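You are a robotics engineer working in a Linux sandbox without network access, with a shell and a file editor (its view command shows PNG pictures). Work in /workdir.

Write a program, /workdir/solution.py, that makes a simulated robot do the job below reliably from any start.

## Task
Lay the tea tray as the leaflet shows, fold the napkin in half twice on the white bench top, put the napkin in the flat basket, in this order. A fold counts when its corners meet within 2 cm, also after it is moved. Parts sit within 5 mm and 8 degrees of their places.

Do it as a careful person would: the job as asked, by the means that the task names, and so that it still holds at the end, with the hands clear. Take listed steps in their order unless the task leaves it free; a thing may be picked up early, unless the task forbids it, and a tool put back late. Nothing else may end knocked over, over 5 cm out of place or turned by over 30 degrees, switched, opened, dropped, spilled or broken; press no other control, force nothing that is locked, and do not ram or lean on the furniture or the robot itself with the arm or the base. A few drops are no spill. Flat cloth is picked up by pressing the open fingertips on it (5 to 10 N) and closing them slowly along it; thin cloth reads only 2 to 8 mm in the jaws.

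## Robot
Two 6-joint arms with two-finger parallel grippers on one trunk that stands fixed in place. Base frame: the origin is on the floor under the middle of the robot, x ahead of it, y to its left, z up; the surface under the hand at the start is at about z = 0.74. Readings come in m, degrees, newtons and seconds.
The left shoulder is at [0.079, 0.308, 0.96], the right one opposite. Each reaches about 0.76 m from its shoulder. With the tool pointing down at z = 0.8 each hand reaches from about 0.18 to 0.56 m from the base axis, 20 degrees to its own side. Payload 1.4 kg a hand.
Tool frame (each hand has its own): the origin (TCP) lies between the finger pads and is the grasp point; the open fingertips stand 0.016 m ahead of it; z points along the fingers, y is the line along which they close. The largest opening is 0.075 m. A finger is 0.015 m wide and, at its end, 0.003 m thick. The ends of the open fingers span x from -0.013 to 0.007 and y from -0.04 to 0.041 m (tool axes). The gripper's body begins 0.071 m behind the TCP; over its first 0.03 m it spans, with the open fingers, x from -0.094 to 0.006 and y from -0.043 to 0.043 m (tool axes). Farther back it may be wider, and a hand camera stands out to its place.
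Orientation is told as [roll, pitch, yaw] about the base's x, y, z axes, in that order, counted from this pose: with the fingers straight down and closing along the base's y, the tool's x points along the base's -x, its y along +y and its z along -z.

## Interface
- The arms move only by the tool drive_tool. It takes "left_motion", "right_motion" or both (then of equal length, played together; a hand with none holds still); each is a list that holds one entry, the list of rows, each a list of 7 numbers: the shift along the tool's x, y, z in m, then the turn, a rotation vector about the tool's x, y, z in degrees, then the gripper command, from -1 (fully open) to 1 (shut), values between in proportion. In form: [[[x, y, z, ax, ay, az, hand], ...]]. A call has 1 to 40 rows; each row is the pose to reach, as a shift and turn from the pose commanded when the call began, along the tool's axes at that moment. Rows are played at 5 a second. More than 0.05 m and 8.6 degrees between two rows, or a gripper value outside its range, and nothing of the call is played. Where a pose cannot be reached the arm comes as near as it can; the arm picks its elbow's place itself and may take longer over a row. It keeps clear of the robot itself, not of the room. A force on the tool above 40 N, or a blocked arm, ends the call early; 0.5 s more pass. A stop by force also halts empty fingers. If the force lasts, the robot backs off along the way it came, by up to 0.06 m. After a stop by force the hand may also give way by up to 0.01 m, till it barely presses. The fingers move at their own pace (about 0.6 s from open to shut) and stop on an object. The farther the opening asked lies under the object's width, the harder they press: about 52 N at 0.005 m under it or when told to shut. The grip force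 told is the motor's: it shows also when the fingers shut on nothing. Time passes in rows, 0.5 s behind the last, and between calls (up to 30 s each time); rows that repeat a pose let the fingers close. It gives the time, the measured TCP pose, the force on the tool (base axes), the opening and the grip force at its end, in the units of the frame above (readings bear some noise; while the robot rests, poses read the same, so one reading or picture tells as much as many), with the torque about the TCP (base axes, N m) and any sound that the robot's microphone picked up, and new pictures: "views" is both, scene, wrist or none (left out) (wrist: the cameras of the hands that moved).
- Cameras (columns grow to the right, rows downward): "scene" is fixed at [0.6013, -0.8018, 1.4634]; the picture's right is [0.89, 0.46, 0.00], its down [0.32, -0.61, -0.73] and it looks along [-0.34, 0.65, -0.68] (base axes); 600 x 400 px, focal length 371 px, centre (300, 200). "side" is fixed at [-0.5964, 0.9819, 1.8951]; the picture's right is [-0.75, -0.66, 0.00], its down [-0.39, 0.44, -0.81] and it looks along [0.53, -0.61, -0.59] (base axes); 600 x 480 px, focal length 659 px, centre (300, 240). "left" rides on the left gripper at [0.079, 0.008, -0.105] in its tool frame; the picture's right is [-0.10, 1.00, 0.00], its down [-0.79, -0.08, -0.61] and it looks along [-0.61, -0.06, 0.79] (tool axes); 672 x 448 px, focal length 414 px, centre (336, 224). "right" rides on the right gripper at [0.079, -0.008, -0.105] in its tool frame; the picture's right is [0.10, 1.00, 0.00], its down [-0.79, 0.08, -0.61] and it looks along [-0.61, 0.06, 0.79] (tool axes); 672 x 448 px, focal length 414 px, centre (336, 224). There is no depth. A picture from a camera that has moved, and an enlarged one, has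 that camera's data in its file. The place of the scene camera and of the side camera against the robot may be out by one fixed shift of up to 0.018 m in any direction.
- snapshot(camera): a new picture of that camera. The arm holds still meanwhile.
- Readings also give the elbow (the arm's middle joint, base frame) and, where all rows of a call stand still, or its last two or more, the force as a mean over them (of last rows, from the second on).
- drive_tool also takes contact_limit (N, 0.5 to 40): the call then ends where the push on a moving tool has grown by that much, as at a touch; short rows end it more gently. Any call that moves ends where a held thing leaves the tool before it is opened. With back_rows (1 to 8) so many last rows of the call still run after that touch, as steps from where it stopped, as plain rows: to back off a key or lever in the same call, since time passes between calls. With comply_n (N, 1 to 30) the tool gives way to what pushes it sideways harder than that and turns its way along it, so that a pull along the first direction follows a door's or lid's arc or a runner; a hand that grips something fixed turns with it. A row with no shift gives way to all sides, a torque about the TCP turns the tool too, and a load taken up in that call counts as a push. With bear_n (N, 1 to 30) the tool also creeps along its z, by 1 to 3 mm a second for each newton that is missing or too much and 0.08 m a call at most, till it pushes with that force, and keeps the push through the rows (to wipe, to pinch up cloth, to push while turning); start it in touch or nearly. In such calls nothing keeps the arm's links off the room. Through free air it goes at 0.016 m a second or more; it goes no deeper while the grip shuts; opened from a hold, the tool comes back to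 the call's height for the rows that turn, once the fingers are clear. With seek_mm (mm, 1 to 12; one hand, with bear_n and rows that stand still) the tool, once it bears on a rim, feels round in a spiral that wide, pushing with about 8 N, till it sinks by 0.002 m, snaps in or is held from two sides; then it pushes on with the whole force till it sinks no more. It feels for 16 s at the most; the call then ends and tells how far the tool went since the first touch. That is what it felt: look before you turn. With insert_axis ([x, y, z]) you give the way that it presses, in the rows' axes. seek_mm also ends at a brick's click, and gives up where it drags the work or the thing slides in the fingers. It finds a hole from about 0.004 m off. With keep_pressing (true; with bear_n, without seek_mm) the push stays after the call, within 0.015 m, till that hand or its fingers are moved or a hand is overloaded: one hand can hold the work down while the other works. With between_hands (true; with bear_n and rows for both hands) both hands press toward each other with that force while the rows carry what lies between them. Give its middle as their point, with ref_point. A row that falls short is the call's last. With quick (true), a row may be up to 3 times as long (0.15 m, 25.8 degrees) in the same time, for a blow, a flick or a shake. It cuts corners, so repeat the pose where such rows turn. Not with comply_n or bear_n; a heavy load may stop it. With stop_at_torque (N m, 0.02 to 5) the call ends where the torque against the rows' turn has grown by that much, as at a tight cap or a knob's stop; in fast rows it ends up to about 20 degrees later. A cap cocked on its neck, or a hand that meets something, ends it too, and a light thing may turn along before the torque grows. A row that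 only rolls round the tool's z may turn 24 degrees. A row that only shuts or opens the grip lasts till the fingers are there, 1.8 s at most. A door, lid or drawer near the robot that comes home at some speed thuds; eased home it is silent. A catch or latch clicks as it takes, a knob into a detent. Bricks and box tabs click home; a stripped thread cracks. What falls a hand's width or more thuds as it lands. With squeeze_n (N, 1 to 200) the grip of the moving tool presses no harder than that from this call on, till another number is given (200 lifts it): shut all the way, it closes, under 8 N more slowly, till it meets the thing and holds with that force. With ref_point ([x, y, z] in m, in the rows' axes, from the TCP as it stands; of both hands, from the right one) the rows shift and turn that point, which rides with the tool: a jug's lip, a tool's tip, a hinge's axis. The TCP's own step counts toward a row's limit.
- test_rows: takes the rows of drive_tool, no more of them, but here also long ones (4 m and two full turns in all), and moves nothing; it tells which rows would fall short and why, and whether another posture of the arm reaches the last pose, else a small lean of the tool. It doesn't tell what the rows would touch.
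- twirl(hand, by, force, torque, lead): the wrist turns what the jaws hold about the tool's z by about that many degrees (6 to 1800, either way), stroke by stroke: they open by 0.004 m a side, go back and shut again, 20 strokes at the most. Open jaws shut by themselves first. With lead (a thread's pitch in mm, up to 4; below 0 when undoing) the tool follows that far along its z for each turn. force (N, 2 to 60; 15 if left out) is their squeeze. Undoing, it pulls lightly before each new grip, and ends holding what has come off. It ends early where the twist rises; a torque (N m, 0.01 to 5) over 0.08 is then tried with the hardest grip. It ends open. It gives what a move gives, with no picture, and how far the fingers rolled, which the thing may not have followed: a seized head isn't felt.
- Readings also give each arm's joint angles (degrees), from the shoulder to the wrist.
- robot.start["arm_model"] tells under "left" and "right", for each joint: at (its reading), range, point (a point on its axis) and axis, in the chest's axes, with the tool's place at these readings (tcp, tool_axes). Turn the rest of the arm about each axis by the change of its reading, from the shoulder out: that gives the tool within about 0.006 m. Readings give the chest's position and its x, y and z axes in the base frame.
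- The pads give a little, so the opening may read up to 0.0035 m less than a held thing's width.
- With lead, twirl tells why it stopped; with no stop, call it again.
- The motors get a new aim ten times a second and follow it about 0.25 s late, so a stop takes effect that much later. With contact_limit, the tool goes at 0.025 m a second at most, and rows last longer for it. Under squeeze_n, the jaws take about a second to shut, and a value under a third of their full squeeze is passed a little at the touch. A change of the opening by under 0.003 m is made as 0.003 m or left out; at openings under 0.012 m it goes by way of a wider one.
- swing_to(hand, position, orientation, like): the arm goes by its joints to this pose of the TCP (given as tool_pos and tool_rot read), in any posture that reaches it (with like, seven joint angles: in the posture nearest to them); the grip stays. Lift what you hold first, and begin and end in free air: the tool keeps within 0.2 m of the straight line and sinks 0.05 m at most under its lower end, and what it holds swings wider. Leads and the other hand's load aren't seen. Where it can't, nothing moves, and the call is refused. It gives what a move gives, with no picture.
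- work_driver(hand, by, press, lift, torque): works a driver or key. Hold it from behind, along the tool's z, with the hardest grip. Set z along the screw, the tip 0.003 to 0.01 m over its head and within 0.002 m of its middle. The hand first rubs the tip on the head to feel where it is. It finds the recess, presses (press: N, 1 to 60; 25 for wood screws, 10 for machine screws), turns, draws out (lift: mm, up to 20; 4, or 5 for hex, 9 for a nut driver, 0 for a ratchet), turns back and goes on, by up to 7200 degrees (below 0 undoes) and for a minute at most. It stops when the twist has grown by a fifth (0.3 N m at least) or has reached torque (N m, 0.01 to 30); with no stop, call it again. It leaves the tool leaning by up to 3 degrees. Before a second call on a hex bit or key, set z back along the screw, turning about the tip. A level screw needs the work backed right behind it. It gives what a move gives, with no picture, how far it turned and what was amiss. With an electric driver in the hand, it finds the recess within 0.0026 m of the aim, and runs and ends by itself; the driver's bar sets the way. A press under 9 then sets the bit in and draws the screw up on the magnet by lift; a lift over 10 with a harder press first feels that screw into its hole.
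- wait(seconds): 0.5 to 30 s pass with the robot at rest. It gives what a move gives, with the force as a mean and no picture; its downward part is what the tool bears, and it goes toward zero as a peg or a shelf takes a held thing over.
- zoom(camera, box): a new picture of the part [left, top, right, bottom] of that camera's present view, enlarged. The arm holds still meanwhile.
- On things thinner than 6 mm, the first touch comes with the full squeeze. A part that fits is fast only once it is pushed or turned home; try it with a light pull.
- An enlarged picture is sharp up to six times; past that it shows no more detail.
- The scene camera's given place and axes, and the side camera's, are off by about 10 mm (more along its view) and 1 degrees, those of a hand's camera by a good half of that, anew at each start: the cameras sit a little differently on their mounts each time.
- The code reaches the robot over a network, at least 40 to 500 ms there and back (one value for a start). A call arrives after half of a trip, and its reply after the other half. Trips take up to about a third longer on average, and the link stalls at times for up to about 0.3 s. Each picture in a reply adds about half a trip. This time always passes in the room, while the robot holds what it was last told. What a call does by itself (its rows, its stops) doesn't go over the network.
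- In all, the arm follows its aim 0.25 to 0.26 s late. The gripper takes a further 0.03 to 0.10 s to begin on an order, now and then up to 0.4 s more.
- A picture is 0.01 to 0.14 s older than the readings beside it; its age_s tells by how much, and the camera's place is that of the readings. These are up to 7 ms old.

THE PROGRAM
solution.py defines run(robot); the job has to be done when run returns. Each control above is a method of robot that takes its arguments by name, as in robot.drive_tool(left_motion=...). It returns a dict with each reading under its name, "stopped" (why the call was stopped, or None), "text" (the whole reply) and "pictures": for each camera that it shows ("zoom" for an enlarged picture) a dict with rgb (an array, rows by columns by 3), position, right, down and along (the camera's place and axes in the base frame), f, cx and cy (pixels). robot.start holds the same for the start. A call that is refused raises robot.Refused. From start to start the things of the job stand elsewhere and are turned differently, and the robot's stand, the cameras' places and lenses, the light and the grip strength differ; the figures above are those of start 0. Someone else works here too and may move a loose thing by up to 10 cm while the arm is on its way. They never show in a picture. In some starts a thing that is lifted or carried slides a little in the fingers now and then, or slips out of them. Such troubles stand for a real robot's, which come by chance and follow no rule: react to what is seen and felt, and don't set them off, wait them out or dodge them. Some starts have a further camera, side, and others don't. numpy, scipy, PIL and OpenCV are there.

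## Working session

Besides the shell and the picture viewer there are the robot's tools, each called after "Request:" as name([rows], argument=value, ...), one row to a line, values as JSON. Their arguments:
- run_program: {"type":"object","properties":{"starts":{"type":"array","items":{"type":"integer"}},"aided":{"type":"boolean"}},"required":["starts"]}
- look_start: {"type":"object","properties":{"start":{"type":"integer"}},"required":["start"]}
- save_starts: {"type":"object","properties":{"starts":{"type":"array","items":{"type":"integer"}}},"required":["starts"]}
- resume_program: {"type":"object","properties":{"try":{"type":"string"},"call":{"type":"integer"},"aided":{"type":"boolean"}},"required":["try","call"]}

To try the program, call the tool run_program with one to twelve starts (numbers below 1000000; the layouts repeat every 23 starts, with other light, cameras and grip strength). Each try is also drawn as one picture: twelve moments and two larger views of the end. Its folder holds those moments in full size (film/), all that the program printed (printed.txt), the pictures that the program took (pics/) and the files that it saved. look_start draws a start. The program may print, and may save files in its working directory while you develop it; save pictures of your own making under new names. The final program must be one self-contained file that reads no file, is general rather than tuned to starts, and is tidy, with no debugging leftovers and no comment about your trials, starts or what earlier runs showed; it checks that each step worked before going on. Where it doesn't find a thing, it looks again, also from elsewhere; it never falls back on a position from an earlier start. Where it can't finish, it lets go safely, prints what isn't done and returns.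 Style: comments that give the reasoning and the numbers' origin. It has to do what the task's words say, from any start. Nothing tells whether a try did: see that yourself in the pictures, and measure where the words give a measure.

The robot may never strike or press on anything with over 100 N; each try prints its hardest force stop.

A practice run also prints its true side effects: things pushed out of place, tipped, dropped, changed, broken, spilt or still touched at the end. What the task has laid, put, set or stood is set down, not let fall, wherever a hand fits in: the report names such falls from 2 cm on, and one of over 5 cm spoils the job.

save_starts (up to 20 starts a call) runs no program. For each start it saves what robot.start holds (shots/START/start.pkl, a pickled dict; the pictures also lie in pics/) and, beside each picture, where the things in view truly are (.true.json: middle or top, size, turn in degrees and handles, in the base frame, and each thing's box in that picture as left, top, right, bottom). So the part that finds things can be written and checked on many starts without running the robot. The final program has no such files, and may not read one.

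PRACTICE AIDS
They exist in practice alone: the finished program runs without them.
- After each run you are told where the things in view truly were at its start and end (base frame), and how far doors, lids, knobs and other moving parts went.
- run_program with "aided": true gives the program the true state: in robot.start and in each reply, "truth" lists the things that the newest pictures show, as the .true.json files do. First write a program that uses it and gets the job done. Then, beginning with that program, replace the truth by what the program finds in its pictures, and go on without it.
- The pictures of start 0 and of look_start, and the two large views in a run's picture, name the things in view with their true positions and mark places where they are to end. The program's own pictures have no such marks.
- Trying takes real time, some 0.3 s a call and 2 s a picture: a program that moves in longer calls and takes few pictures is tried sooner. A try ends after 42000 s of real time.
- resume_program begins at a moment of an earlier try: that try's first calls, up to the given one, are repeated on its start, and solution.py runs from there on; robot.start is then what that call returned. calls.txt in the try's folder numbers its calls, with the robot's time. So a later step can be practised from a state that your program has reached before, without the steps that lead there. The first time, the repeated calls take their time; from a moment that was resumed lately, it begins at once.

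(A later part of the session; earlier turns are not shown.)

```bash
cd /workdir; cat src/85_folds.py
```

```text
# ---------------------------------------------------------------- folding the napkin
#
# The napkin is 304 mm square and limp. A flap that is turned over springs back and drags its layers apart,
# so both folds are draped: the cloth is lifted till it hangs and is then laid down in the wanted shape.
# The tables give fingertip places in mm in a Sheet, and way, lean, tilt and spin in degrees.

def crowding(room, us, vs, sheet):
    """What it costs that a rectangle of the bench is near other things; as a last resort the cloth may brush a rim."""
    points = sheet.at(*np.moveaxis(grid_over(*np.transpose([us, vs]), 10).reshape(-1, 2, 1), 1, 0))
    gaps = [(abs(thing.local(points)[:, :2]) - half).max(axis=1) for thing, half in ((room.tray, TRAY_HALF), (room.basket, BASKET_HALF))]
    gaps += [np.linalg.norm((points - part.place)[:, :2], axis=1) - part.kind.shape.radius for part in room.parts]
    gap = np.min(gaps + [room.leaflet.distance(points)])
    return strain(max(gap, 0.008), 0.035, 0.008) + 1000 * max(0, 0.008 - gap) if gap > -0.01 else np.inf


def best_sheet(ys, price, planners):
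    """The sheet that is cheapest with its price and its plans, each made by planner(sheet, limit).

    Every second place and turn is tried first, and then those round the best, or all if none will do.
    """
    xs, ways = np.arange(0.26, 0.43, 0.02), rad(np.arange(0, 41, 8))
    best, best_index, least = None, None, np.inf
    for index in sorted(map(np.array, product(*(range(len(values)) for values in (xs, ys, ways)))), key=lambda index: (index % 2 == 0).any()):
        if best and (index % 2 == 0).any() and abs(index - best_index).max() > 1:
            continue
        sheet = min((Sheet(np.array([xs[index[0]], ys[index[1]] + nudge, BENCH]), ways[index[2]]) for nudge in (0, -0.007, 0.007)), key=price)
        cost = price(sheet)
        for planner in planners:
            cost += planner(sheet, least - cost).cost if cost < least else 0
        if cost < least:
            best, best_index, least = sheet, index, cost
    if not best:
        raise Trouble('there is no room on the bench to fold the napkin in')
    trace('SHEET', best.origin, round(np.degrees(best.way)), round(least, 1))
    return best


# First fold: both hands pinch the centre line, so that the halves hang down equally, and draw it toward the
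# robot till the napkin lies behind it as a strip. Rows: v from the strip's crease, z, lean.
# The hems, 140 mm below the pinch, first graze the bench and so come to trail; a slack lay would tuck them under.
FIRST_LAY = [(223, 175, 12), (223, 145, 12), (213, 127, 12), (148, 120, 12), (108, 95, 15), (73, 60, 35), (40, 28, 38), (18, 6, 38)]
# With 55 mm between the fingertips the ridge is high enough to be held.
RIDGE_GAP = 0.055


def first_stations(arm, line, half, strip, tilt, spin):
    def station(sheet, u, v, z, lean, leans, *more):
        return Station(sheet.pinch(arm, u - arm.sign * half, v, z, 0, lean, -tilt * np.sign(spin), spin), ((), leans, (), ()), *more)
    in_air = (12, -12, 22, -24)
    return ([station(line, 0, 0, 0, -0.3, (), RIDGE_GAP, lambda pinch: raised([pinch], 0.05)), station(line, 0, 0, 175, 0, in_air)]
            + [station(strip, 152, v, z, lean, in_air if z > 90 else (-12,)) for v, z, lean in FIRST_LAY[:-1]]
            + [station(strip, 152, *FIRST_LAY[-1], (-12,), 0.016, lambda pinch: [pinch.backed(0.05)])])


def plan_first_fold(planner, line, half, strip, limit=np.inf):
    """Each hand keeps one tilt throughout, since a change would twist the crease; it has its camera outside if it can.

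    Tilted fingers press with a corner and may gather too much cloth, so a tilt is dear.
    """
    hands, extra = [], 0.0
    for arm in planner.gauges:
        best, least, price = None, limit - extra, 0.0
        for tilt, side in sorted(product((0, 8, 16, 24, 32), (1, -1)), key=lambda style: style[0] - 10 * style[1]):
            stations, cost = first_stations(arm, line, half, strip, tilt, 90 * side * arm.sign), tilt * (tilt + 24) / 32 + 1 - side
            total = cost + planner.arrange([[station] for station in stations], least - cost).cost
            if total < least:
                best, least, price = stations, total, cost
        if not best:
            return NO_PLAN
        hands, extra = hands + [best], extra + price
    plan = planner.arrange(list(zip(*hands)), limit - extra)
    return plan._replace(cost=plan.cost + extra)


def strip_spot(planner, line, half):
    """Where the strip is best laid: in easy reach for this fold and, unless sliding it comes cheaper, for the next."""
    def pick_or_slide(strip, limit):
        # The cloth may come to lie 15 mm nearer to the trunk than it was meant to.
        return Plan(min(plan_pick(planner, strip.moved(0, -15), min(limit, DEAREST_PICK)).cost, SLIDE_PRICE), None)
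    return best_sheet(line.origin[1] + np.arange(-0.06, 0.22, 0.02), partial(crowding, planner.room, (0, 305), (0, 235)),
                      [pick_or_slide, partial(plan_first_fold, planner, line, half)])


def first_fold(room, attempt):
    """Fold the flat napkin to a strip with its crease toward the robot."""
    cloth, square, planner = room.cloth, room.cloth.squared(0.0), Planner(room)
    left, right = cloth.middle_of_side(-square.u), cloth.middle_of_side(square.u)
    # The pinches sit 22 and 28 mm inside the side hems, and a new attempt tries 4 mm farther in; much more, and the ends flare.
    line, half = Sheet((left + right) / 2, heading(right - left) + np.pi / 2).moved(-3, 0), apart(left, right) * 500 - 25 - 4 * attempt
    probe('flat', line, half)
    strip = strip_spot(planner, line, half)
    stages = plan_first_fold(planner, line, half, strip).stages
    for arm in room.body.arms:
        room.park(arm)
    pinch_shut(room, stages[0], RIDGE_GAP, lean_on(room, stages[0], RIDGE_GAP, 11))
    probe('pinched', line)
    move(room, [raised(stages[0], 0.012)], 0.004)
    move(room, stages[1:4], 0.014)
    move(room, stages[3:4], rows=6)
    check_cloth(stages[3])
    room.napkin = strip.moved(152, 74)
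    move(room, stages[4:-1])
    move(room, stages[-1:], 0.008)
    probe('laid', strip)
    let_go(room, stages[-1])


# Second fold, taking up: the right hand grips the crease at the strip's left end and lifts it, turning so
# that the end of the strip stands on edge like a fin. The left hand can then grip the fin's free corner,
# both its layers, by their faces.
CREASE_GAP, FIN_GAP = 0.04, 0.064
FIN_LIFT = [(28, 20, 45, 10, 35, -8, -65), (50, 43, 80, 25, 45, -5, -35), (68, 58, 96, 45, 45, 0, 0)]
# Where the fin's free corner hangs, and where the corner is to be in the left hand (tool axes, from the fingertips).
FIN_CORNER, BITE = (6, 157, 32), np.array([-0.031, 0.0, -0.012])
# Each hand's row while the strip hangs from both: v, z over the table's, way, lean, tilt, spin; and its leeway.
HANGING = {'left': ((122, 0, -90, 25, 0, -100), ((), (-10, 10, 20, 30), (12, 24), (-15,))),
           'right': ((18, -8, 5, 55, 0, 0), ((15, -15), (-10, 10), (), ()))}
HANG_HEIGHT = 305
# These grips are delicate and leave the arms little leeway; where they cost too much, the strip is slid elsewhere first.
DEAREST_PICK, SLIDE_PRICE = 9, 16


def hanging(room, sheet, u, z, twist=0):
    """Stations that hold the strip's end level. `twist` turns the right hand toward the way that the strip is drawn."""
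    stations = []
    for arm in room.body.arms:
        (v, higher, way, lean, tilt, spin), leeway = HANGING[arm.side]
        stations.append(Station(sheet.pinch(arm, u, v, z + higher, way, lean, tilt, spin + twist * (arm.sign < 0)), leeway))
    return stations


def fin_company(pinch):
    """The two pinches from which the left hand looks at the corner, and the one from which it goes in."""
    return [pinch.backed(0.085).shifted(side * pinch.axes[:, 1]) for side in (-0.03, 0.03)] + [pinch.backed(0.04)]


def plan_pick(planner, strip, limit=np.inf):
    left, right = planner.gauges
    crease = Station(strip.pinch(right, 19, 14, 1, 0, 20, -10, -90), ((10, -10, -20), (8, -6), (), ()),
                     CREASE_GAP, partial(crease_company, CREASE_GAP))
    lifts = [Station(strip.pinch(right, *row), ((-15,), (10,), (), ())) for row in FIN_LIFT]
    corner = strip.pinch(left, *FIN_CORNER, -90, 35, 0, -130)
    grip = Station(corner.shifted(-corner.axes @ BITE), ((20,), (10, -10), (), ()), FIN_GAP, fin_company)
    rise = [Station(strip.pinch(left, 37, 128, 72, -90, 30, 0, -120), ((), (10, 20), (12, 24), ())),
            Station(strip.pinch(right, 45, 25, 110, 25, 50, 0, 0), ((-15,), (-10,), (), ()))]
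    return planner.arrange([[crease], [lifts[0]], [lifts[1]], [grip, lifts[2]], rise, hanging(planner.room, strip, 40, 200),
                            hanging(planner.room, strip, 20, HANG_HEIGHT)], limit)


def plan_slide(planner, strip, goal, limit=np.inf):
    """Both shut hands lean on the strip's centre line, pointing away from their shoulders, and go with it."""
    def station(sheet, arm, u):
        way = np.degrees(arm.bearing(strip.at(u, 74))[0] - strip.way)
        return Station(sheet.pinch(arm, u, 74, 0, way, 15, 0, 0), ((20, -20, 40, -40), (-10, 10, 20), (), ()),
                       company=lambda pinch: raised([pinch], 0.05))
    return planner.arrange([[station(sheet, arm, u) for arm, u in zip(planner.gauges, (55, 245))]
                            for sheet in (strip, strip.halfway(goal), goal)], limit)


def slide_strip(room, strip):
    """Slide the strip to where its end is easy to take. Pressed by two fingertips, both layers go along."""
    planner = Planner(room)

    def price(goal):
        return 20 * apart(goal.origin, strip.origin) + sum(crowding(room, (0, 305), (0, 150), sheet) for sheet in (goal, strip.halfway(goal)))
    # It may end a centimetre short of its goal, or beyond it.
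    picks = [lambda goal, limit, by=by: plan_pick(planner, goal.moved(by, by), limit) for by in (-7, 7)]
    goal = best_sheet(room.basket.place[1] + np.arange(0.22, 0.46, 0.02), price, picks + [partial(plan_slide, planner, strip)])
    stages = plan_slide(planner, strip, goal).stages
    for arm in room.body.arms:
        room.park(arm)
    pushes = lean_on(room, stages[0], 0.0, 7)
    room.napkin = goal.moved(152, 74)
    move(room, stages[1:] + stages[-1:], 0.008, pushes=pushes)
    probe('slid', goal)
    unpress(room, stages[-1], pushes)
    move(room, [raised(stages[-1], 0.05)], 0.008)
    room.park(room.body.left)


def handy_strip(room):
    """The frame of the strip, once it lies where its end can be taken."""
    strip = room.cloth.near_left(room.napkin.way)
    if not plan_pick(Planner(room), strip, DEAREST_PICK).stages:
        probe('slide', strip)
        slide_strip(room, strip)
        find_napkin(room, FOLDED_EDGE)
    return room.cloth.near_left(room.napkin.way)


def take_corner(room, strip, grip, fin):
    """Grip the fin's free corner with the left hand, which first looks at it from two sides."""
    views, looks = [], fin_company(grip)[:2]
    hover(room, looks[0], FIN_GAP)
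    for look in looks:
        move(room, [[look]])
        room.body.settle([grip.arm], 0.002, 1)
        views.append(room.body.look(grip.arm))
    expected = strip.at(*FIN_CORNER)
    corner = raised_corner(room, views, expected, expected - fin.tips)
    corner = probe('corner', strip, corner, 2)
    if np.linalg.norm(corner - expected) > 0.045:
        raise Trouble('the end of the strip has not come up')
    grip = grip.shifted(corner - grip.tips - grip.axes @ BITE)
    if room.gauge(grip.arm, alone=True, touching=True)(grip.reached(grip.arm.goal), FIN_GAP) < -0.004:
        raise Trouble('there is no room for the left hand at the corner')
    move(room, [[grip.backed(0.04)], [grip]], 0.008)
    room.body.settle([grip.arm], 0.0015, 2)
    change_jaws(room, [grip], 0.012)
    shut(room, [grip])
    try:
        check_cloth([grip], 0.0014)
    except Trouble:
        change_jaws(room, [grip], FIN_GAP)
        move(room, [[grip.backed(0.085)]], 0.008)
        raise


def take_end(room, strip, attempt):
    """Take the strip by its left end with both hands and lift it till it hangs free."""
    left, right = room.body.arms
    stages = plan_pick(Planner(room), strip).stages
    if not stages:
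        raise Trouble('the hands do not reach the end of the strip')
    room.park(left)
    take_crease(room, deeper(stages[0][0], attempt), CREASE_GAP, run_up=attempt % 2)
    grip, fin = stages[3]
    move(room, stages[1:3] + [[fin]])
    room.body.settle([right], 0.002, 2)
    probe('fin', strip)
    try:
        take_corner(room, strip, grip, fin)
    except Trouble:
        # The end goes back the way it came, so that the strip lies flat for another attempt.
        room.park(left)
        move(room, [stages[2], stages[1], raised(stages[0], 0.006)], 0.008)
        let_go(room, [right.pinch])
        raise
    move(room, stages[4:], 0.014)
    check_cloth(stages[-1])
    probe('hang', strip)


# Second fold, laying: rows (u, z, twist) in a Sheet that has the strip's free end at u = 0. The end grazes the
# bench, is dragged till its layers lie straight, and half of the strip is paid out behind it.
SECOND_LAY = [(-90, HANG_HEIGHT, 0), (-80, 280, 12), (-52, 260, 24), (20, 242, 36), (78, 222, 40), (118, 198, 40), (135, 165, 36),
              (146, 144, 32)]
# Then the held end goes back over the laid half, the jaws turning to lie flat: the left hand's row, the right one's.
FOLD_BACK = [((114, 122, 130, -86, 32, 0, -97), (111, 17, 127, 0, 55, 0, 0)),
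             ((72, 122, 92, -82, 42, 0, -94), (68, 17, 93, 0, 52, 0, -38)),
             ((40, 122, 51, -77, 50, 0, -91), (31, 17, 56, 0, 48, 0, -68)),
             ((19, 122, 20, -75, 55, 0, -90), (8, 17, 28, 0, 45, 0, -85))]
BACK_LEEWAY = ((15, -15), (10, -10), (12, 24), ()), ((15,), (-10, -20), (), (20,))
LOWER_CORNER = (0, 138)


def plan_lay(planner, spot, limit=np.inf):
    stages = [hanging(planner.room, spot, *row) for row in SECOND_LAY]
    stages += [[Station(spot.pinch(arm, *row), leeway) for arm, row, leeway in zip(planner.gauges, rows, BACK_LEEWAY)]
               for rows in FOLD_BACK]
    stages[-1][0] = stages[-1][0]._replace(gap=0.016, company=lambda pinch: [pinch.shifted(-0.012 * UP), pinch.backed(0.05)])
    stages[-1][1] = stages[-1][1]._replace(gap=0.02, company=lambda pinch: [pinch.shifted(-0.035 * spot.v)])
    return planner.arrange(stages, limit)


def lay_spot(room):
    """Where the second fold is best made: in easy reach, and so that the packet can be drawn into the basket."""
    planner = Planner(room)
    return best_sheet(room.basket.place[1] + np.arange(0.22, 0.46, 0.02),
                      lambda sheet: crowding(room, (-70, 185), (-15, 170), sheet) + detour(room, sheet),
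                      [partial(plan_stow, planner), partial(plan_lay, planner)])


def second_fold(room, attempt):
    """Fold the strip to a packet that has its crease on the right, toward the basket."""
    left, right = room.body.arms
    was_moved(room, room.basket)
    strip, spot = handy_strip(room), lay_spot(room)
    probe('strip', strip)
    stages = plan_lay(Planner(room), spot).stages
    take_end(room, strip, attempt)
    room.napkin = spot.moved(76, 64)
    move(room, stages[:1], 0.012)
    move(room, stages[:1], rows=5)
    probe('over', spot)
    move(room, stages[1:6])
    probe('drawn', spot)
    move(room, stages[6:-4])
    probe('apex', spot)
    # Halfway back the left hand's camera sees the lower corner, and the rest of the way is aimed at that.
    move(room, stages[-4:-2], 0.01)
    lower = expected = spot.at(*LOWER_CORNER)
    for _ in range(3):
        lower, sure = flat_corner(room, room.body.look(left), lower, spot.v - spot.u)
        if sure:
            break
        move(room, [[pinch.shifted(lower - expected) for pinch in stages[-3]]], 0.008)
    # The corner that shows is that of the longer of two layers; the aim is halfway between theirs.
    lower = lower + 0.0035 * spot.u
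    lower = probe('lower', spot, lower, 0)
    # The upper corner creeps outward once it is let go.
    lower = lower + 0.002 * spot.u - 0.008 * spot.v
    move(room, [[pinch.shifted(lower - expected) for pinch in stage] for stage in stages[-3:] + stages[-1:]], 0.008)
    probe('down', spot)
    change_jaws(room, [right.pinch.opened(0.016)], 0.02)
    move(room, [[right.pinch.shifted(0.006 * UP - 0.035 * spot.v)]], 0.008)
    last = left.pinch._replace(tips=at_height(lower - left.pinch.axes @ BITE, BENCH + 0.009))
    move(room, [[last]] * 2, 0.006)
    probe('low', spot)
    let_go(room, [last])
    move(room, [raised([left.pinch], 0.03)])


# ---------------------------------------------------------------- into the basket
#
# Hung from one pinch the packet would fall open. So it is drawn along the bench by its crease, which keeps
# the layers trailing in line, and over the basket's rim.

# The grip is near the closed corner, where it drags no layer over another: mm in from the crease and from the near side.
BITE_DEPTH, BITE_ALONG, PIN_GAP = 16, 40, 0.07
# Held off its middle, the packet trails square to the basket when it is drawn this many degrees aslant.
SLANT = 26
# Rows (u, v, z, lean) in the lane. The crease's drooping ends must clear the rim, and the hand keeps
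# advancing as it comes down, so that the layers stay taut.
INTO_BASKET = [(0, 205, 62, 40), (0, 144, 66, 40), (0, 64, 54, 35), (0, 18, 42, 30), (0, 4, 26, 24), (0, 0, 11, 20)]


def basket_sheet(room):
    """The frame in the basket's middle whose v leads out over its left side."""
    return Sheet(room.basket.place, np.pi / 2 + wrapped(4 * room.basket.yaw) / 4)


def lane(room):
    """The frame where the pinch is to end for the packet to lie in the basket's middle; v leads back along its way."""
    square = basket_sheet(room)
    return Sheet(square.at(BITE_ALONG - 83, BITE_DEPTH - 74), square.way - rad(SLANT))


def detour(room, packet):
    """What it costs that the packet has too short a run to swing into the lane."""
    aside, run, _ = lane(room).local(packet.at(152 - BITE_DEPTH, BITE_ALONG))
    return max(0, abs(aside) - 0.6 * (run - INTO_BASKET[0][1])) / 20


def scoop_company(grip):
    """The wide open hand with its lower fingertip just under the crease, beside it, and above that."""
    under, beside = (grip.opened(FULL_GAP).shifted(-back * flat(grip.way)) for back in (0.01, 0.036))
    return [under, beside, beside.shifted(0.04 * UP)]


def plan_stow(planner, packet, limit=np.inf, crease=152):
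    (left, right), way_in, leeway = planner.gauges, lane(planner.room), ((), (-10, 10), (10, 20, -10, -20), ())
    pin = Station(packet.pinch(left, 40, 72, 0, -90, 30, 0, 0), ((15, -15, 30, -30), (-10, 10), (), ()), PIN_GAP,
                  lambda pinch: raised([pinch], 0.04))
    grip = packet.pinch(right, crease - BITE_DEPTH, BITE_ALONG, 1, 90, 35, 0, 90)
    stages = [[pin, Station(grip, ((), (), (10, -10, -20), ()), FULL_GAP, scoop_company)],
              [Station(grip.shifted(0.008 * packet.u + 0.021 * UP), leeway)]]
    stages += [[Station(way_in.pinch(right, u, v, z, SLANT, lean, 0, 90), leeway)] for u, v, z, lean in INTO_BASKET]
    return planner.arrange(stages, limit)


def take_packet(room, pin, grip):
    """Slide the right hand's lower finger under the crease and shut it, while the left hand holds the layers in place."""
    left, right = room.body.arms
    under, beside, above = scoop_company(grip)
    room.park(right)
    hover(room, pin.shifted(0.04 * UP), PIN_GAP)
    hover(room, above, FULL_GAP)
    check_unmoved(room, right)
    touch_bench(room, beside, beside.tips[2] - grip.tips[2])
    move(room, [raised([beside], 0.005), raised([under], 0.002)], 0.005)
    room.body.settle([right], 0.001, 2)
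    move(room, [raised([pin], 0.016), [pin]], 0.005)
    pushes = press(room, [pin], 7)
    for attempt in range(3):
        bite = deeper(grip, attempt)
        if attempt:
            change_jaws(room, raised(scoop_company(bite)[:1], 0.002), FULL_GAP)
        change_jaws(room, [bite.opened(0.012)], 0.012)
        shut(room, [bite])
        # Under 2.3 mm the jaws hold only the outer layer, which they would draw off the inner one.
        if right.gap > 0.0023:
            break
    unpress(room, [pin], pushes)
    move(room, [raised([pin], 0.04)], 0.008)
    room.park(left)
    check_cloth([grip])


def stow(room, attempt):
    """Draw the packet into the basket."""
    was_moved(room, room.basket)
    packet = room.cloth.near_left(room.napkin.way)
    crease = packet.local(room.cloth.hem(packet.at(100, BITE_ALONG), packet.u))[0]
    probe('packet', packet, crease)
    stages = plan_stow(Planner(room), packet, crease=crease).stages
    if not stages:
        raise Trouble('the hands do not reach the folded napkin')
    pin, grip = stages[0]
    take_packet(room, pin, deeper(grip, attempt))
    probe('gripped', packet)
    move(room, stages[1:2], 0.008)
    move(room, stages[2:3], 0.01)
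    check_cloth(stages[2])
    room.napkin = Sheet(room.basket.place, basket_sheet(room).way - np.pi / 2)
    probe('entry', basket_sheet(room))
    move(room, stages[3:-1])
    move(room, stages[-1:], 0.008)
    probe('in', basket_sheet(room))
    let_go(room, stages[-1], 0.04)
    was_moved(room, room.basket)


# ---------------------------------------------------------------- evening the corners
#
# The top layer has the longest way round a crease and tends to come short of the others. So one fingertip
# holds those by the band that shows, while the other one closes toward it and takes the top layer along.

# The corners, by their signs of u and v, at which layers are to meet after one fold and after two.
STRIP_CORNERS, PACKET_CORNERS = ((1, 1), (-1, 1)), ((-1, -1), (-1, 1))
# The opening at the start of a tuck, and the longest stroke that leaves no hump.
TUCK_GAP, LONGEST_TUCK = 0.055, 0.017


def plan_tuck(room, corner, slant):
    """The pinch for a tuck at this slant to the hem, or None; it is as near to the corner as walls and trunk allow."""
    inward = np.cos(slant) * corner.across + np.sin(slant) * corner.along
    # To stand wholly on cloth, the moving fingertip must be 18 mm in.
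    for along in max(4, 18 - 1000 * TUCK_GAP * np.sin(slant)) + np.array([0, 12, 24, 36]):
        pinch = Pinch(corner.arm, corner.at(4, along) + TUCK_GAP / 2 * inward - 0.001 * UP, wrapped(2 * heading(inward) + np.pi) / 2, 0, 0, 0)
        station = Station(pinch, ((), (10, -10, 20, -20, 30), (), (180, -180)), TUCK_GAP, lambda pinch: raised([pinch], 0.05))
        stages = Planner(room).arrange([[station]], 3 + along / 8).stages
        if stages:
            trace('tuck', round(np.degrees(slant)), round(along), round(np.degrees(stages[0][0].lean)))
            return stages[0][0], inward
    return None, inward


def tuck(room, corner, top):
    """Slide the top layer's corner toward a corner of the outline; False if the hand does not reach."""
    # The stripe's end tells about 3 mm too little of what is short along it.
    pinch, inward = plan_tuck(room, corner, np.clip(heading(top) + rad(10), 0, rad(60)))
    if not pinch:
        trace('no tuck')
        return False
    pushes, stroke = lean_on(room, [pinch], TUCK_GAP, 8), min(np.linalg.norm(top) / 1000, LONGEST_TUCK)
    # The jaws move by 3 mm at the least, and the hand goes half as far, so that the holding fingertip stays put.
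    count, end = int(stroke / 0.0034), pinch.shifted(-stroke / 2 * inward)
    move(room, [[end]], rows=count, gaps={end.arm: TUCK_GAP - np.linspace(0, stroke, count + 1)[1:]}, pushes=pushes)
    move(room, [[end]], rows=2, pushes=pushes)
    unpress(room, [end], pushes)
    move(room, [raised([end], 0.05)], 0.008)
    return True


def even_corners(room, corners, level):
    """Tuck the top layer, at this level, till it meets the others; gives whether it is seen within the task's 20 mm."""
    waiting, shorts, tucks, troubles = list(corners), {}, dict.fromkeys(corners, 0), 0
    while waiting and troubles < 3:
        signs = waiting[0]
        try:
            corner, top = view_corner(room, signs, level)
            shorts[signs] = np.linalg.norm(top)
            probe('corners', room.napkin, (signs, corner, top))
            # Under about 12 mm the holding fingertip finds no band to stand on.
            if shorts[signs] > 12.5 + tucks[signs] and tucks[signs] < 4 and tuck(room, corner, top):
                tucks[signs] += 1
                waiting = [signs] + [other for other in corners if other != signs]
            else:
                del waiting[0]
        except Trouble as trouble:
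            print(f'Trying again: {trouble}.')
            troubles += 1
            back_off(room)
            was_moved(room, room.basket)
            find_napkin(room, FOLDED_EDGE)
    return not waiting and max(shorts.values()) < 20
```

```bash
cd /workdir; cat src/70_tray.py
```

```text
# ---------------------------------------------------------------- laying the tray

# Where a part belongs: on a ring of the tray, or at `offset` from the foot of its `host`, the teapot.
# `turned` parts must also face the way the tray does. It waits `hover` above that and is let go at `drop`.
Seat = namedtuple('Seat', 'ring turned host offset hover drop', defaults=(0, False, None, 0, 0.028, 0.0))
TEAPOT_SEAT = Seat(0, turned=True)
Hold = namedtuple('Hold', 'cost axes')
Hop = namedtuple('Hop', 'cost arm pick_axes spot put_axes')

YAWS = rad(np.arange(0, 360, 15))
TILTS = (0, 8, 16, 24, 32, 40, 46, 52, 58, 64)
# Seen at a slant, an error in height shows as one in place; so a part is seated by a steep hand.
STEEP_TILTS = TILTS[:4]
HOVER = 0.065
CARRY_STEP = 0.022
# How far a part may sit off in the fingers (ahead, sideways, up): the jaws centre it, but it can swing between them.
IN_HAND = np.array([0.004, 0.001, 0.004, 0.02, 0.06, 0.05])


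def seat_pose(room, part, seat):
    """The part as it is to stand in the end."""
    place = seat.host.place + seat.offset if seat.host else room.tray.ring(seat.ring)
    return Part(part.kind, place, room.tray.axes if seat.turned else about_z(part.yaw))


def grip_place(part, axes):
    return part.at(part.kind.grip.height * UP) - part.kind.grip.ahead * axes[:, 2]


def open_for(part, margin=0.012):
    return min(FULL_GAP, part.kind.grip.width + 2 * margin)


def holds(room, arm, part, pose, tilts, gap, near=(), rise=0.0):
    """The ways in which an arm can hold a part at a pose and `rise` above it, by tilt and yaw in the part's frame."""
    kept = room.parts
    room.parts = room.others(part) + [pose]
    clearance = room.gauge(arm, [pose, *near], alone=True)
    room.parts = kept
    found = {}
    for tilt, (index, yaw) in product(tilts, enumerate(YAWS)):
        axes = hand_axes(pose.yaw + yaw, rad(tilt))
        place = grip_place(pose, axes)
        there = arm.solve(place, axes)
        before = None if there is None else arm.solve(place - HOVER * axes[:, 2], axes, there)
        if before is None or rise and arm.solve(place + rise * UP, axes, there) is None:
            continue
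        space = min(clearance(q, gap) for q in (there, (there + before) / 2, before))
        if space > 0.003:
            slack = min(np.minimum(q - arm.low, arm.high - q).min() for q in (there, before))
            found[tilt, index] = Hold(tilt / 30 + 150 * max(0, 0.016 - space) + 8 * max(0, 0.25 - slack)
                                      + 2 * max(0, EASY_ELBOW - arm.elbow(there)) + 0.15 * abs(there[5]), axes)
    return found


def best_hop(room, arm, part, picks, spot, tilts, turned, near=()):
    """The best way to take the part to a spot with one of these holds, or None."""
    puts = holds(room, arm, part, spot, sorted({tilt for tilt, _ in picks} & set(tilts)), open_for(part, 0.005), near, 0.05)
    hops = [Hop(pick.cost + put.cost + 0.1 * abs(turn_of(put.axes @ pick.axes.T)[2]), arm, pick.axes, spot, put.axes)
            for (tilt, yaw), pick in picks.items() for (put_tilt, put_yaw), put in puts.items()
            if tilt == put_tilt and (yaw == put_yaw or not turned)]
    return min(hops, key=lambda hop: hop.cost, default=None)


def free_spots(room, part, arm):
    """Places on the bench where a part can wait for the left hand, the handiest first."""
    spots = np.insert(grid_over([0.29, -0.16], [0.54, 0.6], 0.03).reshape(-1, 2), 2, BENCH, axis=1)
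    space = np.min([np.linalg.norm((spots - other.place)[:, :2], axis=1) - other.kind.shape.radius
                    for other in room.others(part)]
                   + [(abs(thing.local(spots)[:, :2]) - half).max(axis=1)
                      for thing, half in ((room.tray, TRAY_HALF), (room.basket, BASKET_HALF))], axis=0) - part.kind.shape.radius
    carry = np.linalg.norm(spots - part.place, axis=1)
    reach = np.array([[one.bearing(spot)[1] for one in (room.body.left, arm)] for spot in spots])
    cost = carry + 6 * np.maximum(reach - [0.42, 0.52], 0).sum(axis=1) + 10 * np.maximum(0.08 - space, 0)
    return [spots[i] for i in np.argsort(cost) if space[i] > 0.03 and carry[i] > 0.05]


def plan_hop(room, part, seat):
    """The next move of a part (None if there is none), and whether it ends in the seat or only on the way there."""
    if off_tray(room, part.place):
        part.place = at_height(part.place, BENCH)
    # At the low knob of the lid, a greater tilt than 46 degrees brings the hand's camera down to the bench.
    tilts = [tilt for tilt in TILTS if tilt <= 46 or part.kind is not LID]
    picks = {arm: holds(room, arm, part, part, tilts, open_for(part), hosts(room, seat)) for arm in room.body.arms}
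    goal = seat_pose(room, part, seat)
    hops = [best_hop(room, arm, part, picks[arm], goal, STEEP_TILTS, seat.turned, hosts(room, seat)) for arm in picks]
    hops = [hop for hop in hops if hop]
    if hops and min(hop.cost for hop in hops) < 4.5:
        return min(hops, key=lambda hop: hop.cost), True
    for arm in sorted(picks, key=lambda arm: min((hold.cost for hold in picks[arm].values()), default=np.inf)):
        for place in free_spots(room, part, arm)[:24:4] if picks[arm] else ():
            hop = best_hop(room, arm, part, picks[arm], Part(part.kind, place, about_z(part.yaw)), TILTS, False)
            if hop:
                return hop, False
    return (hops[0], True) if hops else (None, False)


def hosts(room, seat):
    """The parts that something in this seat rests on."""
    return [part for part in room.parts if seat.host and part.kind in (TEAPOT, STRAINER)
            and apart(part.place, seat.host.place) < 0.01]


def glide(room, arm, place, axes, step=0.015, **options):
    """Move the hand in a straight line."""
    track = straight(arm, arm.goal, place, axes)
    if track is None:
        raise Trouble(f'the {arm.side} arm does not reach that far')
    room.follow(arm, track, step, **options)


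def set_jaws(room, arm, gap, **options):
    room.body.play({arm: [arm.goal] * 2}, {arm: gap}, **options)


def as_seen(room, part):
    """What shows of a part, and the parts that may hide it: on the teapot just its top, which nothing hides."""
    if part.place[2] < TRAY_FLOOR + 0.015:
        return part, room.others(part)
    return Part(FLANGE if part.kind is STRAINER else part.kind, part.place, part.axes), []


def look_at(room, view, part, shift, height):
    """Correct a standing part's place by a fresh picture; False if it is not about there."""
    shown, others = as_seen(room, part)
    seen = shown.fitted(view, standing(part.kind, shift, height), others, reach=shift)
    if seen.score < 0.7:
        found = search_parts(part.kind, view, part.place - 0.045, part.place + 0.045, part.place[2], others)
        seen = max(found + [seen], key=lambda one: one.score)
    trace('look', part.kind.name, round(seen.score, 2), ((seen.place - part.place) * 1e3).round(1))
    # Seen from low down, the lid's dome mirrors the bench, and half of its outline is lost.
    if seen.score < (0.3 if part.kind is LID else 0.5):
        return False
    if part.kind is TIN:
        seen.axes = part.axes
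        room.label_known &= apart(seen.place, part.place) < 0.012
        room.note_label(seen, view, others)
    part.become(seen)
    return True


def find_again(room, part):
    """Look for a part: where it should be, then round that place, then all over the bench and the tray."""
    room.unknown = 0.08
    try:
        near = looks_at(room, part.middle, (0, 45, -45), 5, 0.3)
        views = list(islice(near, 1))
        if views and look_at(room, views[0], part, 0.012, 0.004):
            return
        room.label_known &= part.kind is not TIN
        levels = (*WORK_AREA, BENCH), (room.tray.place - 0.16, room.tray.place + 0.16, TRAY_FLOOR)
        for looks in (None, OVERVIEW[:4], OVERVIEW[4:]):
            views += looks_everywhere(room, looks) if looks else near
            found = [one for level in levels for one in agreed_parts(part.kind, views, *level, room.others(part))]
            if found and max(one.score for one in found) > 0.55:
                part.become(max(found, key=lambda one: one.score))
                return
    finally:
        room.unknown = 0.0
    raise Trouble(f'the {part.kind.name} is not to be seen')


def find_label(room, tin):
    """Look at the tin from its sides till an edge of the label is seen."""
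    if not room.label_known:
        for view in looks_at(room, tin.middle, (60, -60, 0, 100, -100), 20, 0.24):
            seek_label(room, tin, view)
            if room.label_known:
                break


def pick_up(room, part, hop):
    """Take a part and lift it a little; False if it turns out to stand elsewhere."""
    arm, axes, gap, planned = hop.arm, hop.pick_axes, open_for(part), part.place
    room.park(room.body.other(arm))
    hover = arm.solve(grip_place(part, axes) - HOVER * axes[:, 2], axes)
    if hover is None or not room.go(arm, hover, gap, [part]):
        raise Trouble(f'no clear way to the {part.kind.name}')
    if not look_at(room, room.body.look(arm), part, 0.012, 0.004):
        raise Trouble(f'the {part.kind.name} is not where it was')
    if apart(part.place, planned) > 0.025:
        return False
    glide(room, arm, grip_place(part, axes) - 0.035 * axes[:, 2], axes)
    room.body.settle([arm], 0.0015, 2)
    planned = part.place
    if not look_at(room, room.body.look(arm), part, 0.006, 0.003) or apart(part.place, planned) > 0.01:
        raise Trouble(f'the {part.kind.name} is not where it was')
    glide(room, arm, grip_place(part, axes), axes, 0.006)
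    room.body.settle([arm], 0.001, 3)
    set_jaws(room, arm, 0.0, squeeze_n=part.kind.grip.squeeze)
    place, axes = arm.pose()
    trace('grip', part.kind.name, arm.gap, ((place - grip_place(part, axes)) * 1e3).round(1))
    # The jaws have drawn the part to their middle.
    part.place = part.place + axes[:, 1] * (axes[:, 1] @ (place - grip_place(part, axes)))
    arm.load, arm.held = part, ((part.place - place) @ axes, axes.T @ part.axes)
    arm.way_back = hop._replace(spot=copy(part), put_axes=hop.pick_axes)
    check_grip(arm)
    room.follow(arm, lifted(arm, arm.goal, place[2] + Seat().hover), 0.012)
    # Unless the command makes up for it, the load drags the hand down by as much as half of that height.
    room.body.settle([arm], 0.003, 3)
    return True


def check_grip(arm):
    """The pads give by up to 3.5 mm, so the opening reads that much under the width."""
    if not -0.007 < arm.gap - arm.load.kind.grip.width < 0.003:
        raise Trouble(f'the {arm.load.kind.name} is not in the fingers')


def carried(arm, q=None):
    place, axes = arm.pose(q)
    return Part(arm.load.kind, place + axes @ arm.held[0], axes @ arm.held[1])


def look_at_load(room, arm):
    """Measure how the part sits in the fingers, as it may have slid or swung; gives the picture."""
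    check_grip(arm)
    view, expected, (place, axes) = room.body.look(arm), carried(arm), arm.pose()
    leeway = IN_HAND * [1, 1, 1, 1, 1, 1 if expected.kind is TEAPOT else 0.02]
    frame = about_z(heading(axes[:, 1]) - np.pi / 2)

    def fitted(swing, slide):
        swung = turn(rad(swing) * frame[:, 1])
        guess = Part(expected.kind, place + swung @ (expected.place + slide * UP - place), swung @ expected.axes)
        return guess.fitted(view, leeway, reach=0.005, frame=frame)
    # From above, a leaning part looks much like an upright one; so another guess must fit clearly better.
    seen = fitted(0, 0)
    for poor, swings, slides in ((0.7, [0], (-0.008, 0.008, -0.016)), (0.48, (25, -25, 50, -50), (0, -0.012))):
        if seen.score < poor:
            other = max((fitted(*guess) for guess in product(swings, slides)), key=lambda one: one.score)
            seen = other if other.score > seen.score + 0.15 else seen
    trace('load', round(seen.score, 2), ((seen.place - expected.place) * 1e3).round(1),
          np.degrees(turn_of(seen.axes @ expected.axes.T)).round(1))
    if seen.score > 0.45:
        if seen.kind is TIN:
            room.note_label(seen, view)
        place, axes = arm.pose(view.q)
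        arm.held = (seen.place - place) @ axes, axes.T @ seen.axes
    arm.load.become(carried(arm))
    return view


def hand_for(arm, place, axes, yaw=None):
    """The tool pose, near these axes, that has the held part upright at a place (and facing `yaw`)."""
    axes = arm.upright(axes)
    if yaw is not None:
        axes = about_z(wrapped(yaw - heading(axes @ arm.held[1][:, 0]))) @ axes
    return place - axes @ arm.held[0], axes


def check_swing(arm, axes):
    """The room round a planned hold allows the hand to make up for about 12 degrees."""
    if np.linalg.norm(turn_of(arm.upright(axes) @ axes.T)) > rad(12):
        raise Trouble(f'the {arm.load.kind.name} has swung in the fingers')


def seat_in(room, view, part, seat):
    """Where this picture shows the seat, which takes the arm's remaining error out; None if it does not tell."""
    if seat.host:
        covers = [Part(FLANGE, other.place) for other in hosts(room, seat) if other.kind is STRAINER and other is not part]
        seen = seat.host.fitted(view, standing(TEAPOT, 0.005, 0.0015), [part, *covers], reach=0.005)
        trace('host', round(seen.score, 2), ((seen.place - seat.host.place) * 1e3).round(1))
        return seen.place + seat.offset if seen.score > 0.3 else None
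    for shown in (view.without(room.parts, 1), view):
        with suppress(Trouble):
            seen = room.tray.sight(shown, np.array([0.005, 0.005, 0.0015, 0.005, 0.005, 0.008])).seen
            place = view.place + view.axes @ seen.axes.T @ (room.tray.local(room.tray.ring(seat.ring)) - seen.place)
            trace('ring', ((place - room.tray.ring(seat.ring)) * 1e3).round(1), '' if shown is not view else 'bare')
            return place
    trace('ring unseen')
    return None


def put_down(room, part, hop, seat, wary=False):
    """Carry the held part low over the bench to a spot, or to its seat, and set it down there.

    If `wary`, it gives up on a seat that does not show within the arm's own error, 7 mm, of where it should be.
    """
    arm, place, axes = hop.arm, hop.spot.place, hop.put_axes
    yaw = hop.spot.yaw if seat and seat.turned else None
    hover, drop = (seat.hover, seat.drop) if seat else (Seat().hover, 0.0)
    look_at_load(room, arm)
    check_swing(arm, axes)
    # Till it has seen a ring the arm may be 8 mm off, so it first makes for the side that has the most room.
    sides = [0] + [0.008 * flat(way) for way in YAWS[::3] if seat and not seat.host]
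    goals = [arm.solve(*hand_for(arm, place + side + hover * UP, axes, yaw)) for side in sides]
    goal = max((goal for goal in goals if goal is not None), key=partial(room.gauge(arm), gap=arm.gap), default=None)
    track = None if goal is None else room.route(arm, goal, arm.gap)
    if not track:
        raise Trouble(f'no clear way for the {part.kind.name}')
    room.follow(arm, track, CARRY_STEP)
    # Over a seat the hand looks, comes nearer, and looks again.
    for height in (hover - 0.007 if seat.host else 0.010,) * 2 if seat else (0.010,):
        view = look_at_load(room, arm)
        check_swing(arm, axes)
        seen = seat and seat_in(room, view, part, seat)
        place = place if seen is None else seen
        glide(room, arm, *hand_for(arm, place + height * UP, axes, yaw))
        room.body.settle([arm], 0.0008, 3)
    if seat and (wary or seat.host) and place is hop.spot.place or wary and apart(place, hop.spot.place) > 0.007:
        raise Trouble(f'the place of the {part.kind.name} is not where it was')
    trace('before', ((carried(arm).place - place) * 1e3).round(1))
    # The joints' friction leads the hand astray on the way down, so it is set right once more just short of the end.
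    glide(room, arm, *hand_for(arm, place + (drop + 0.004) * UP, axes, yaw), 0.005)
    room.body.settle([arm], 0.0008, 2)
    glide(room, arm, *hand_for(arm, place + drop * UP, axes, yaw), 0.004)
    trace('down', ((carried(arm).place - place) * 1e3).round(1), arm.force)
    release(room, arm, hop.spot.place[2])


def release(room, arm, level):
    """Open the fingers a little and draw them off the part, which then stands on that level."""
    part, (place, axes) = arm.load, arm.pose(arm.goal)
    part.become(Part(part.kind, at_height(carried(arm).place, level), about_z(carried(arm).yaw)))
    set_jaws(room, arm, open_for(part, 0.005))
    arm.load = None
    glide(room, arm, place - HOVER * axes[:, 2], axes)


def sits_right(room, part, seat, views, share):
    """Whether the first of these pictures that shows part and seat has it within a share of the task's tolerance."""
    for view in views:
        goal = seat_in(room, view, part, seat)
        if goal is not None:
            break
    else:
        raise Trouble(f'the place of the {part.kind.name} is not to be seen')
    shown, others = as_seen(room, part)
    lean = 0.04 if seat.host else 1e-3
    seen = Part(shown.kind, goal, part.axes).fitted(
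        view, np.array([0.005, 0.005, 0.001, lean, lean, 0.1 if part.kind is TEAPOT else 1e-3]), others, reach=0.005)
    if seen.score < 0.4:
        trace('CHECK', part.kind.name, round(seen.score, 2))
        raise Trouble(f'the {part.kind.name} is not in its place')
    part.become(Part(part.kind, seat_pose(room, part, seat).place + seen.place - goal, about_z(seen.yaw)))
    if part.kind is TIN:
        room.label_known = False
        seek_label(room, part, view)
        find_label(room, part)
    off, lean = apart(seen.place, goal), np.degrees(np.arccos(min(1.0, seen.axes[2, 2])))
    askew = abs(np.degrees(wrapped(part.yaw - room.tray.yaw))) * seat.turned
    trace('CHECK', part.kind.name, round(seen.score, 2), ((seen.place - goal) * 1e3).round(1), round(lean, 1), round(askew, 1))
    # The task allows 5 mm and 8 degrees. The teapot's neck centres what lies level in it.
    return max(off / 0.005, lean / 8, askew / 8) < (0.9 if seat.host else share)


def way_down(room, arm):
    """A hop that stands the load upright, however it now sits in the fingers: where it came from, or else on a free spot."""
    back, clearance = arm.way_back, room.gauge(arm, alone=True)
    for place, yaw in product([back.spot.place] + free_spots(room, arm.load, arm)[:24:4], sorted(wrapped(YAWS), key=abs)):
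        tool_place, axes = hand_for(arm, place, about_z(yaw) @ back.put_axes)
        postures = [arm.solve(tool_place + by, axes) for by in (0, Seat().hover * UP, -HOVER * axes[:, 2])]
        if all(q is not None for q in postures) and clearance(postures[0], open_for(arm.load, 0.005)) > 0.002:
            return back._replace(spot=Part(arm.load.kind, place), put_axes=axes)
    raise Trouble(f'there is no place to stand the {arm.load.kind.name} on')


def put_back(room, arm):
    """Stand a held part somewhere safe or, failing that, set it down where it is."""
    try:
        check_grip(arm)
        put_down(room, arm.load, way_down(room, arm), None)
    except Trouble:
        if arm.load:
            foot, (place, axes) = carried(arm).place, arm.pose()
            level = TRAY_FLOOR if (abs(room.tray.local(foot)[:2]) < TRAY_HALF).all() else BENCH
            with suppress(Trouble):
                if arm.gap > 0.5 * arm.load.kind.grip.width:
                    glide(room, arm, place - (foot[2] - level) * UP, axes, 0.005, contact_limit=18)
            release(room, arm, level)


def back_off(room):
    """After trouble: set down what is still held, and draw both hands up."""
    for arm in room.body.arms:
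        room.body.renew_aim(arm)
        if arm.load:
            put_back(room, arm)
        room.follow(arm, lifted(arm, arm.goal, BENCH + 0.13), 0.02)


def draw_near(room, part):
    """Hook the shut fingers over the lid's knob and draw it toward the robot.

    With its camera to one side the hand can lean farther, and so reach farther, than it can for a grip.
    """
    arm = min(room.body.arms, key=lambda arm: arm.bearing(part.place)[1])
    way, clearance = arm.bearing(part.place)[0], room.gauge(arm, [part], alone=True, touching=True)
    # With the fingertips here, the lower finger's back rests on the knob's far edge, 10 mm from its end.
    hook = 0.017 * flat(way) + 0.025 * UP
    for lean, spin in product((58, 62, 66, 70), (90, -90)) if part.kind is LID else ():
        pinch = Pinch(arm, part.place + hook, way, rad(lean), 0.0, rad(spin))
        q = pinch.posture()
        if q is not None and arm.elbow(q) > TIGHT_ELBOW and clearance(q, 0.0) > 0.002:
            break
    else:
        raise Trouble(f'no hand can get hold of the {part.kind.name}')
    room.park(room.body.other(arm))
    hover(room, pinch.backed(0.06), 0.04)
    room.body.settle([arm], 0.002, 2)
    if not look_at(room, room.body.look(arm), part, 0.012, 0.004):
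        raise Trouble('the lid is not where it was')
    pinch = pinch._replace(tips=part.place + hook)
    change_jaws(room, [pinch.backed(0.04).shifted(0.012 * UP)], 0.0)
    move(room, [raised([pinch], 0.012)], 0.008)
    room.body.settle([arm], 0.0015, 3)
    move(room, [[pinch]], 0.004)
    move(room, [[pinch]], rows=5, pushes={arm: np.linspace(0.5, 2.5, 5)})
    trace('hook', lean, (arm.tips() - pinch.tips) * 1e3, arm.force, np.degrees(arm.q[2]))
    move(room, [[pinch.shifted(-0.06 * flat(way))]], 0.005, pushes={arm: 2.5})
    trace('drawn', (arm.tips() - arm.pinch.tips) * 1e3, arm.force)
    move(room, [[arm.pinch]], rows=5, pushes={arm: np.linspace(2, 0, 5)})
    move(room, [raised([arm.pinch], 0.03)], 0.008)
    part.place = part.place - 0.055 * flat(way)


def check_teapot(room, teapot):
    """See that the teapot is still in its seat, or bring it back with what it holds."""
    inside = [part for part in room.others(teapot) if apart(part.place, teapot.place) < 0.01]
    room.parts = [part for part in room.parts if part not in inside]
    try:
        bring(room, teapot, TEAPOT_SEAT, 2)
    finally:
        for part in inside:
            part.place = at_height(teapot.place, part.place[2])
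        room.parts += inside


def bring(room, part, seat, seatings=0):
    """Move a part to its seat, hop by hop, till a picture shows it sitting right; less is asked after more seatings."""
    troubles, lost, views = 0, False, []
    for _ in range(14):
        try:
            if lost:
                back_off(room)
                was_moved(room, room.tray)
                find_again(room, part)
                if seat.host and part.place[2] < TRAY_RIM:
                    check_teapot(room, seat.host)
            lost = False
            if views or np.linalg.norm(part.place - seat_pose(room, part, seat).place) < 0.012:
                seatings += 1
                views = chain(views, looks_at(room, part.middle, (0, 50, -50), 0, 0.24))
                if sits_right(room, part, seat, views, min(0.55 + 0.12 * seatings, 0.9)):
                    return
            if part.kind is TIN:
                find_label(room, part)
            hop, final = plan_hop(room, part, seat)
            if not hop:
                draw_near(room, part)
                lost = True
                continue
            trace('HOP', part.kind.name, hop.arm.side, final, round(hop.cost, 1), hop.spot.place.round(3),
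                  [(int(np.degrees(heading(a[:, 1]))) - 90, int(np.degrees(np.arccos(-a[2, 2])) + .5)) for a in (hop.pick_axes, hop.put_axes)])
            views = []
            if pick_up(room, part, hop):
                # The seat may have been moved, unless the tray has just been looked at after trouble.
                put_down(room, part, hop, seat if final else None, final and not troubles)
                views = [room.body.look(hop.arm)] if final else []
        except Trouble as trouble:
            print(f'Trying again: {trouble}.')
            troubles, lost, views = troubles + 1, True, []
            if troubles > 5:
                break
    raise Trouble(f'the {part.kind.name} could not be put in its place')


def lay_tray(room):
    """The leaflet's steps: teapot, strainer, lid, tin, and the three cups."""
    teapot, tin, *cups, lid, strainer = room.parts
    bring(room, teapot, TEAPOT_SEAT)
    # The flange (35 mm up) rests on the neck (66 mm); the fingertips reach 8 mm below it.
    bring(room, strainer, Seat(host=teapot, offset=0.031 * UP, hover=0.046, drop=0.009))
    # The lid's rim (6 mm up) rests on the flange's top (36.5 mm).
    bring(room, lid, Seat(host=teapot, offset=strainer.place - teapot.place + 0.0305 * UP, hover=0.02))
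    # The cups go from the left to the right, so that none has to be carried over another.
    cups.sort(key=lambda cup: -cup.place[1])
    rings = sorted((2, 3, 4), key=lambda ring: -room.tray.ring(ring)[1])
    rest = [(tin, Seat(1, turned=True)), *zip(cups, map(Seat, rings))]
    for part, seat in rest:
        bring(room, part, seat)
    # A later part may have nudged an earlier one.
    trace('FINAL')
    check_teapot(room, teapot)
    for part, seat in rest[:-1]:
        bring(room, part, seat, 2)
```

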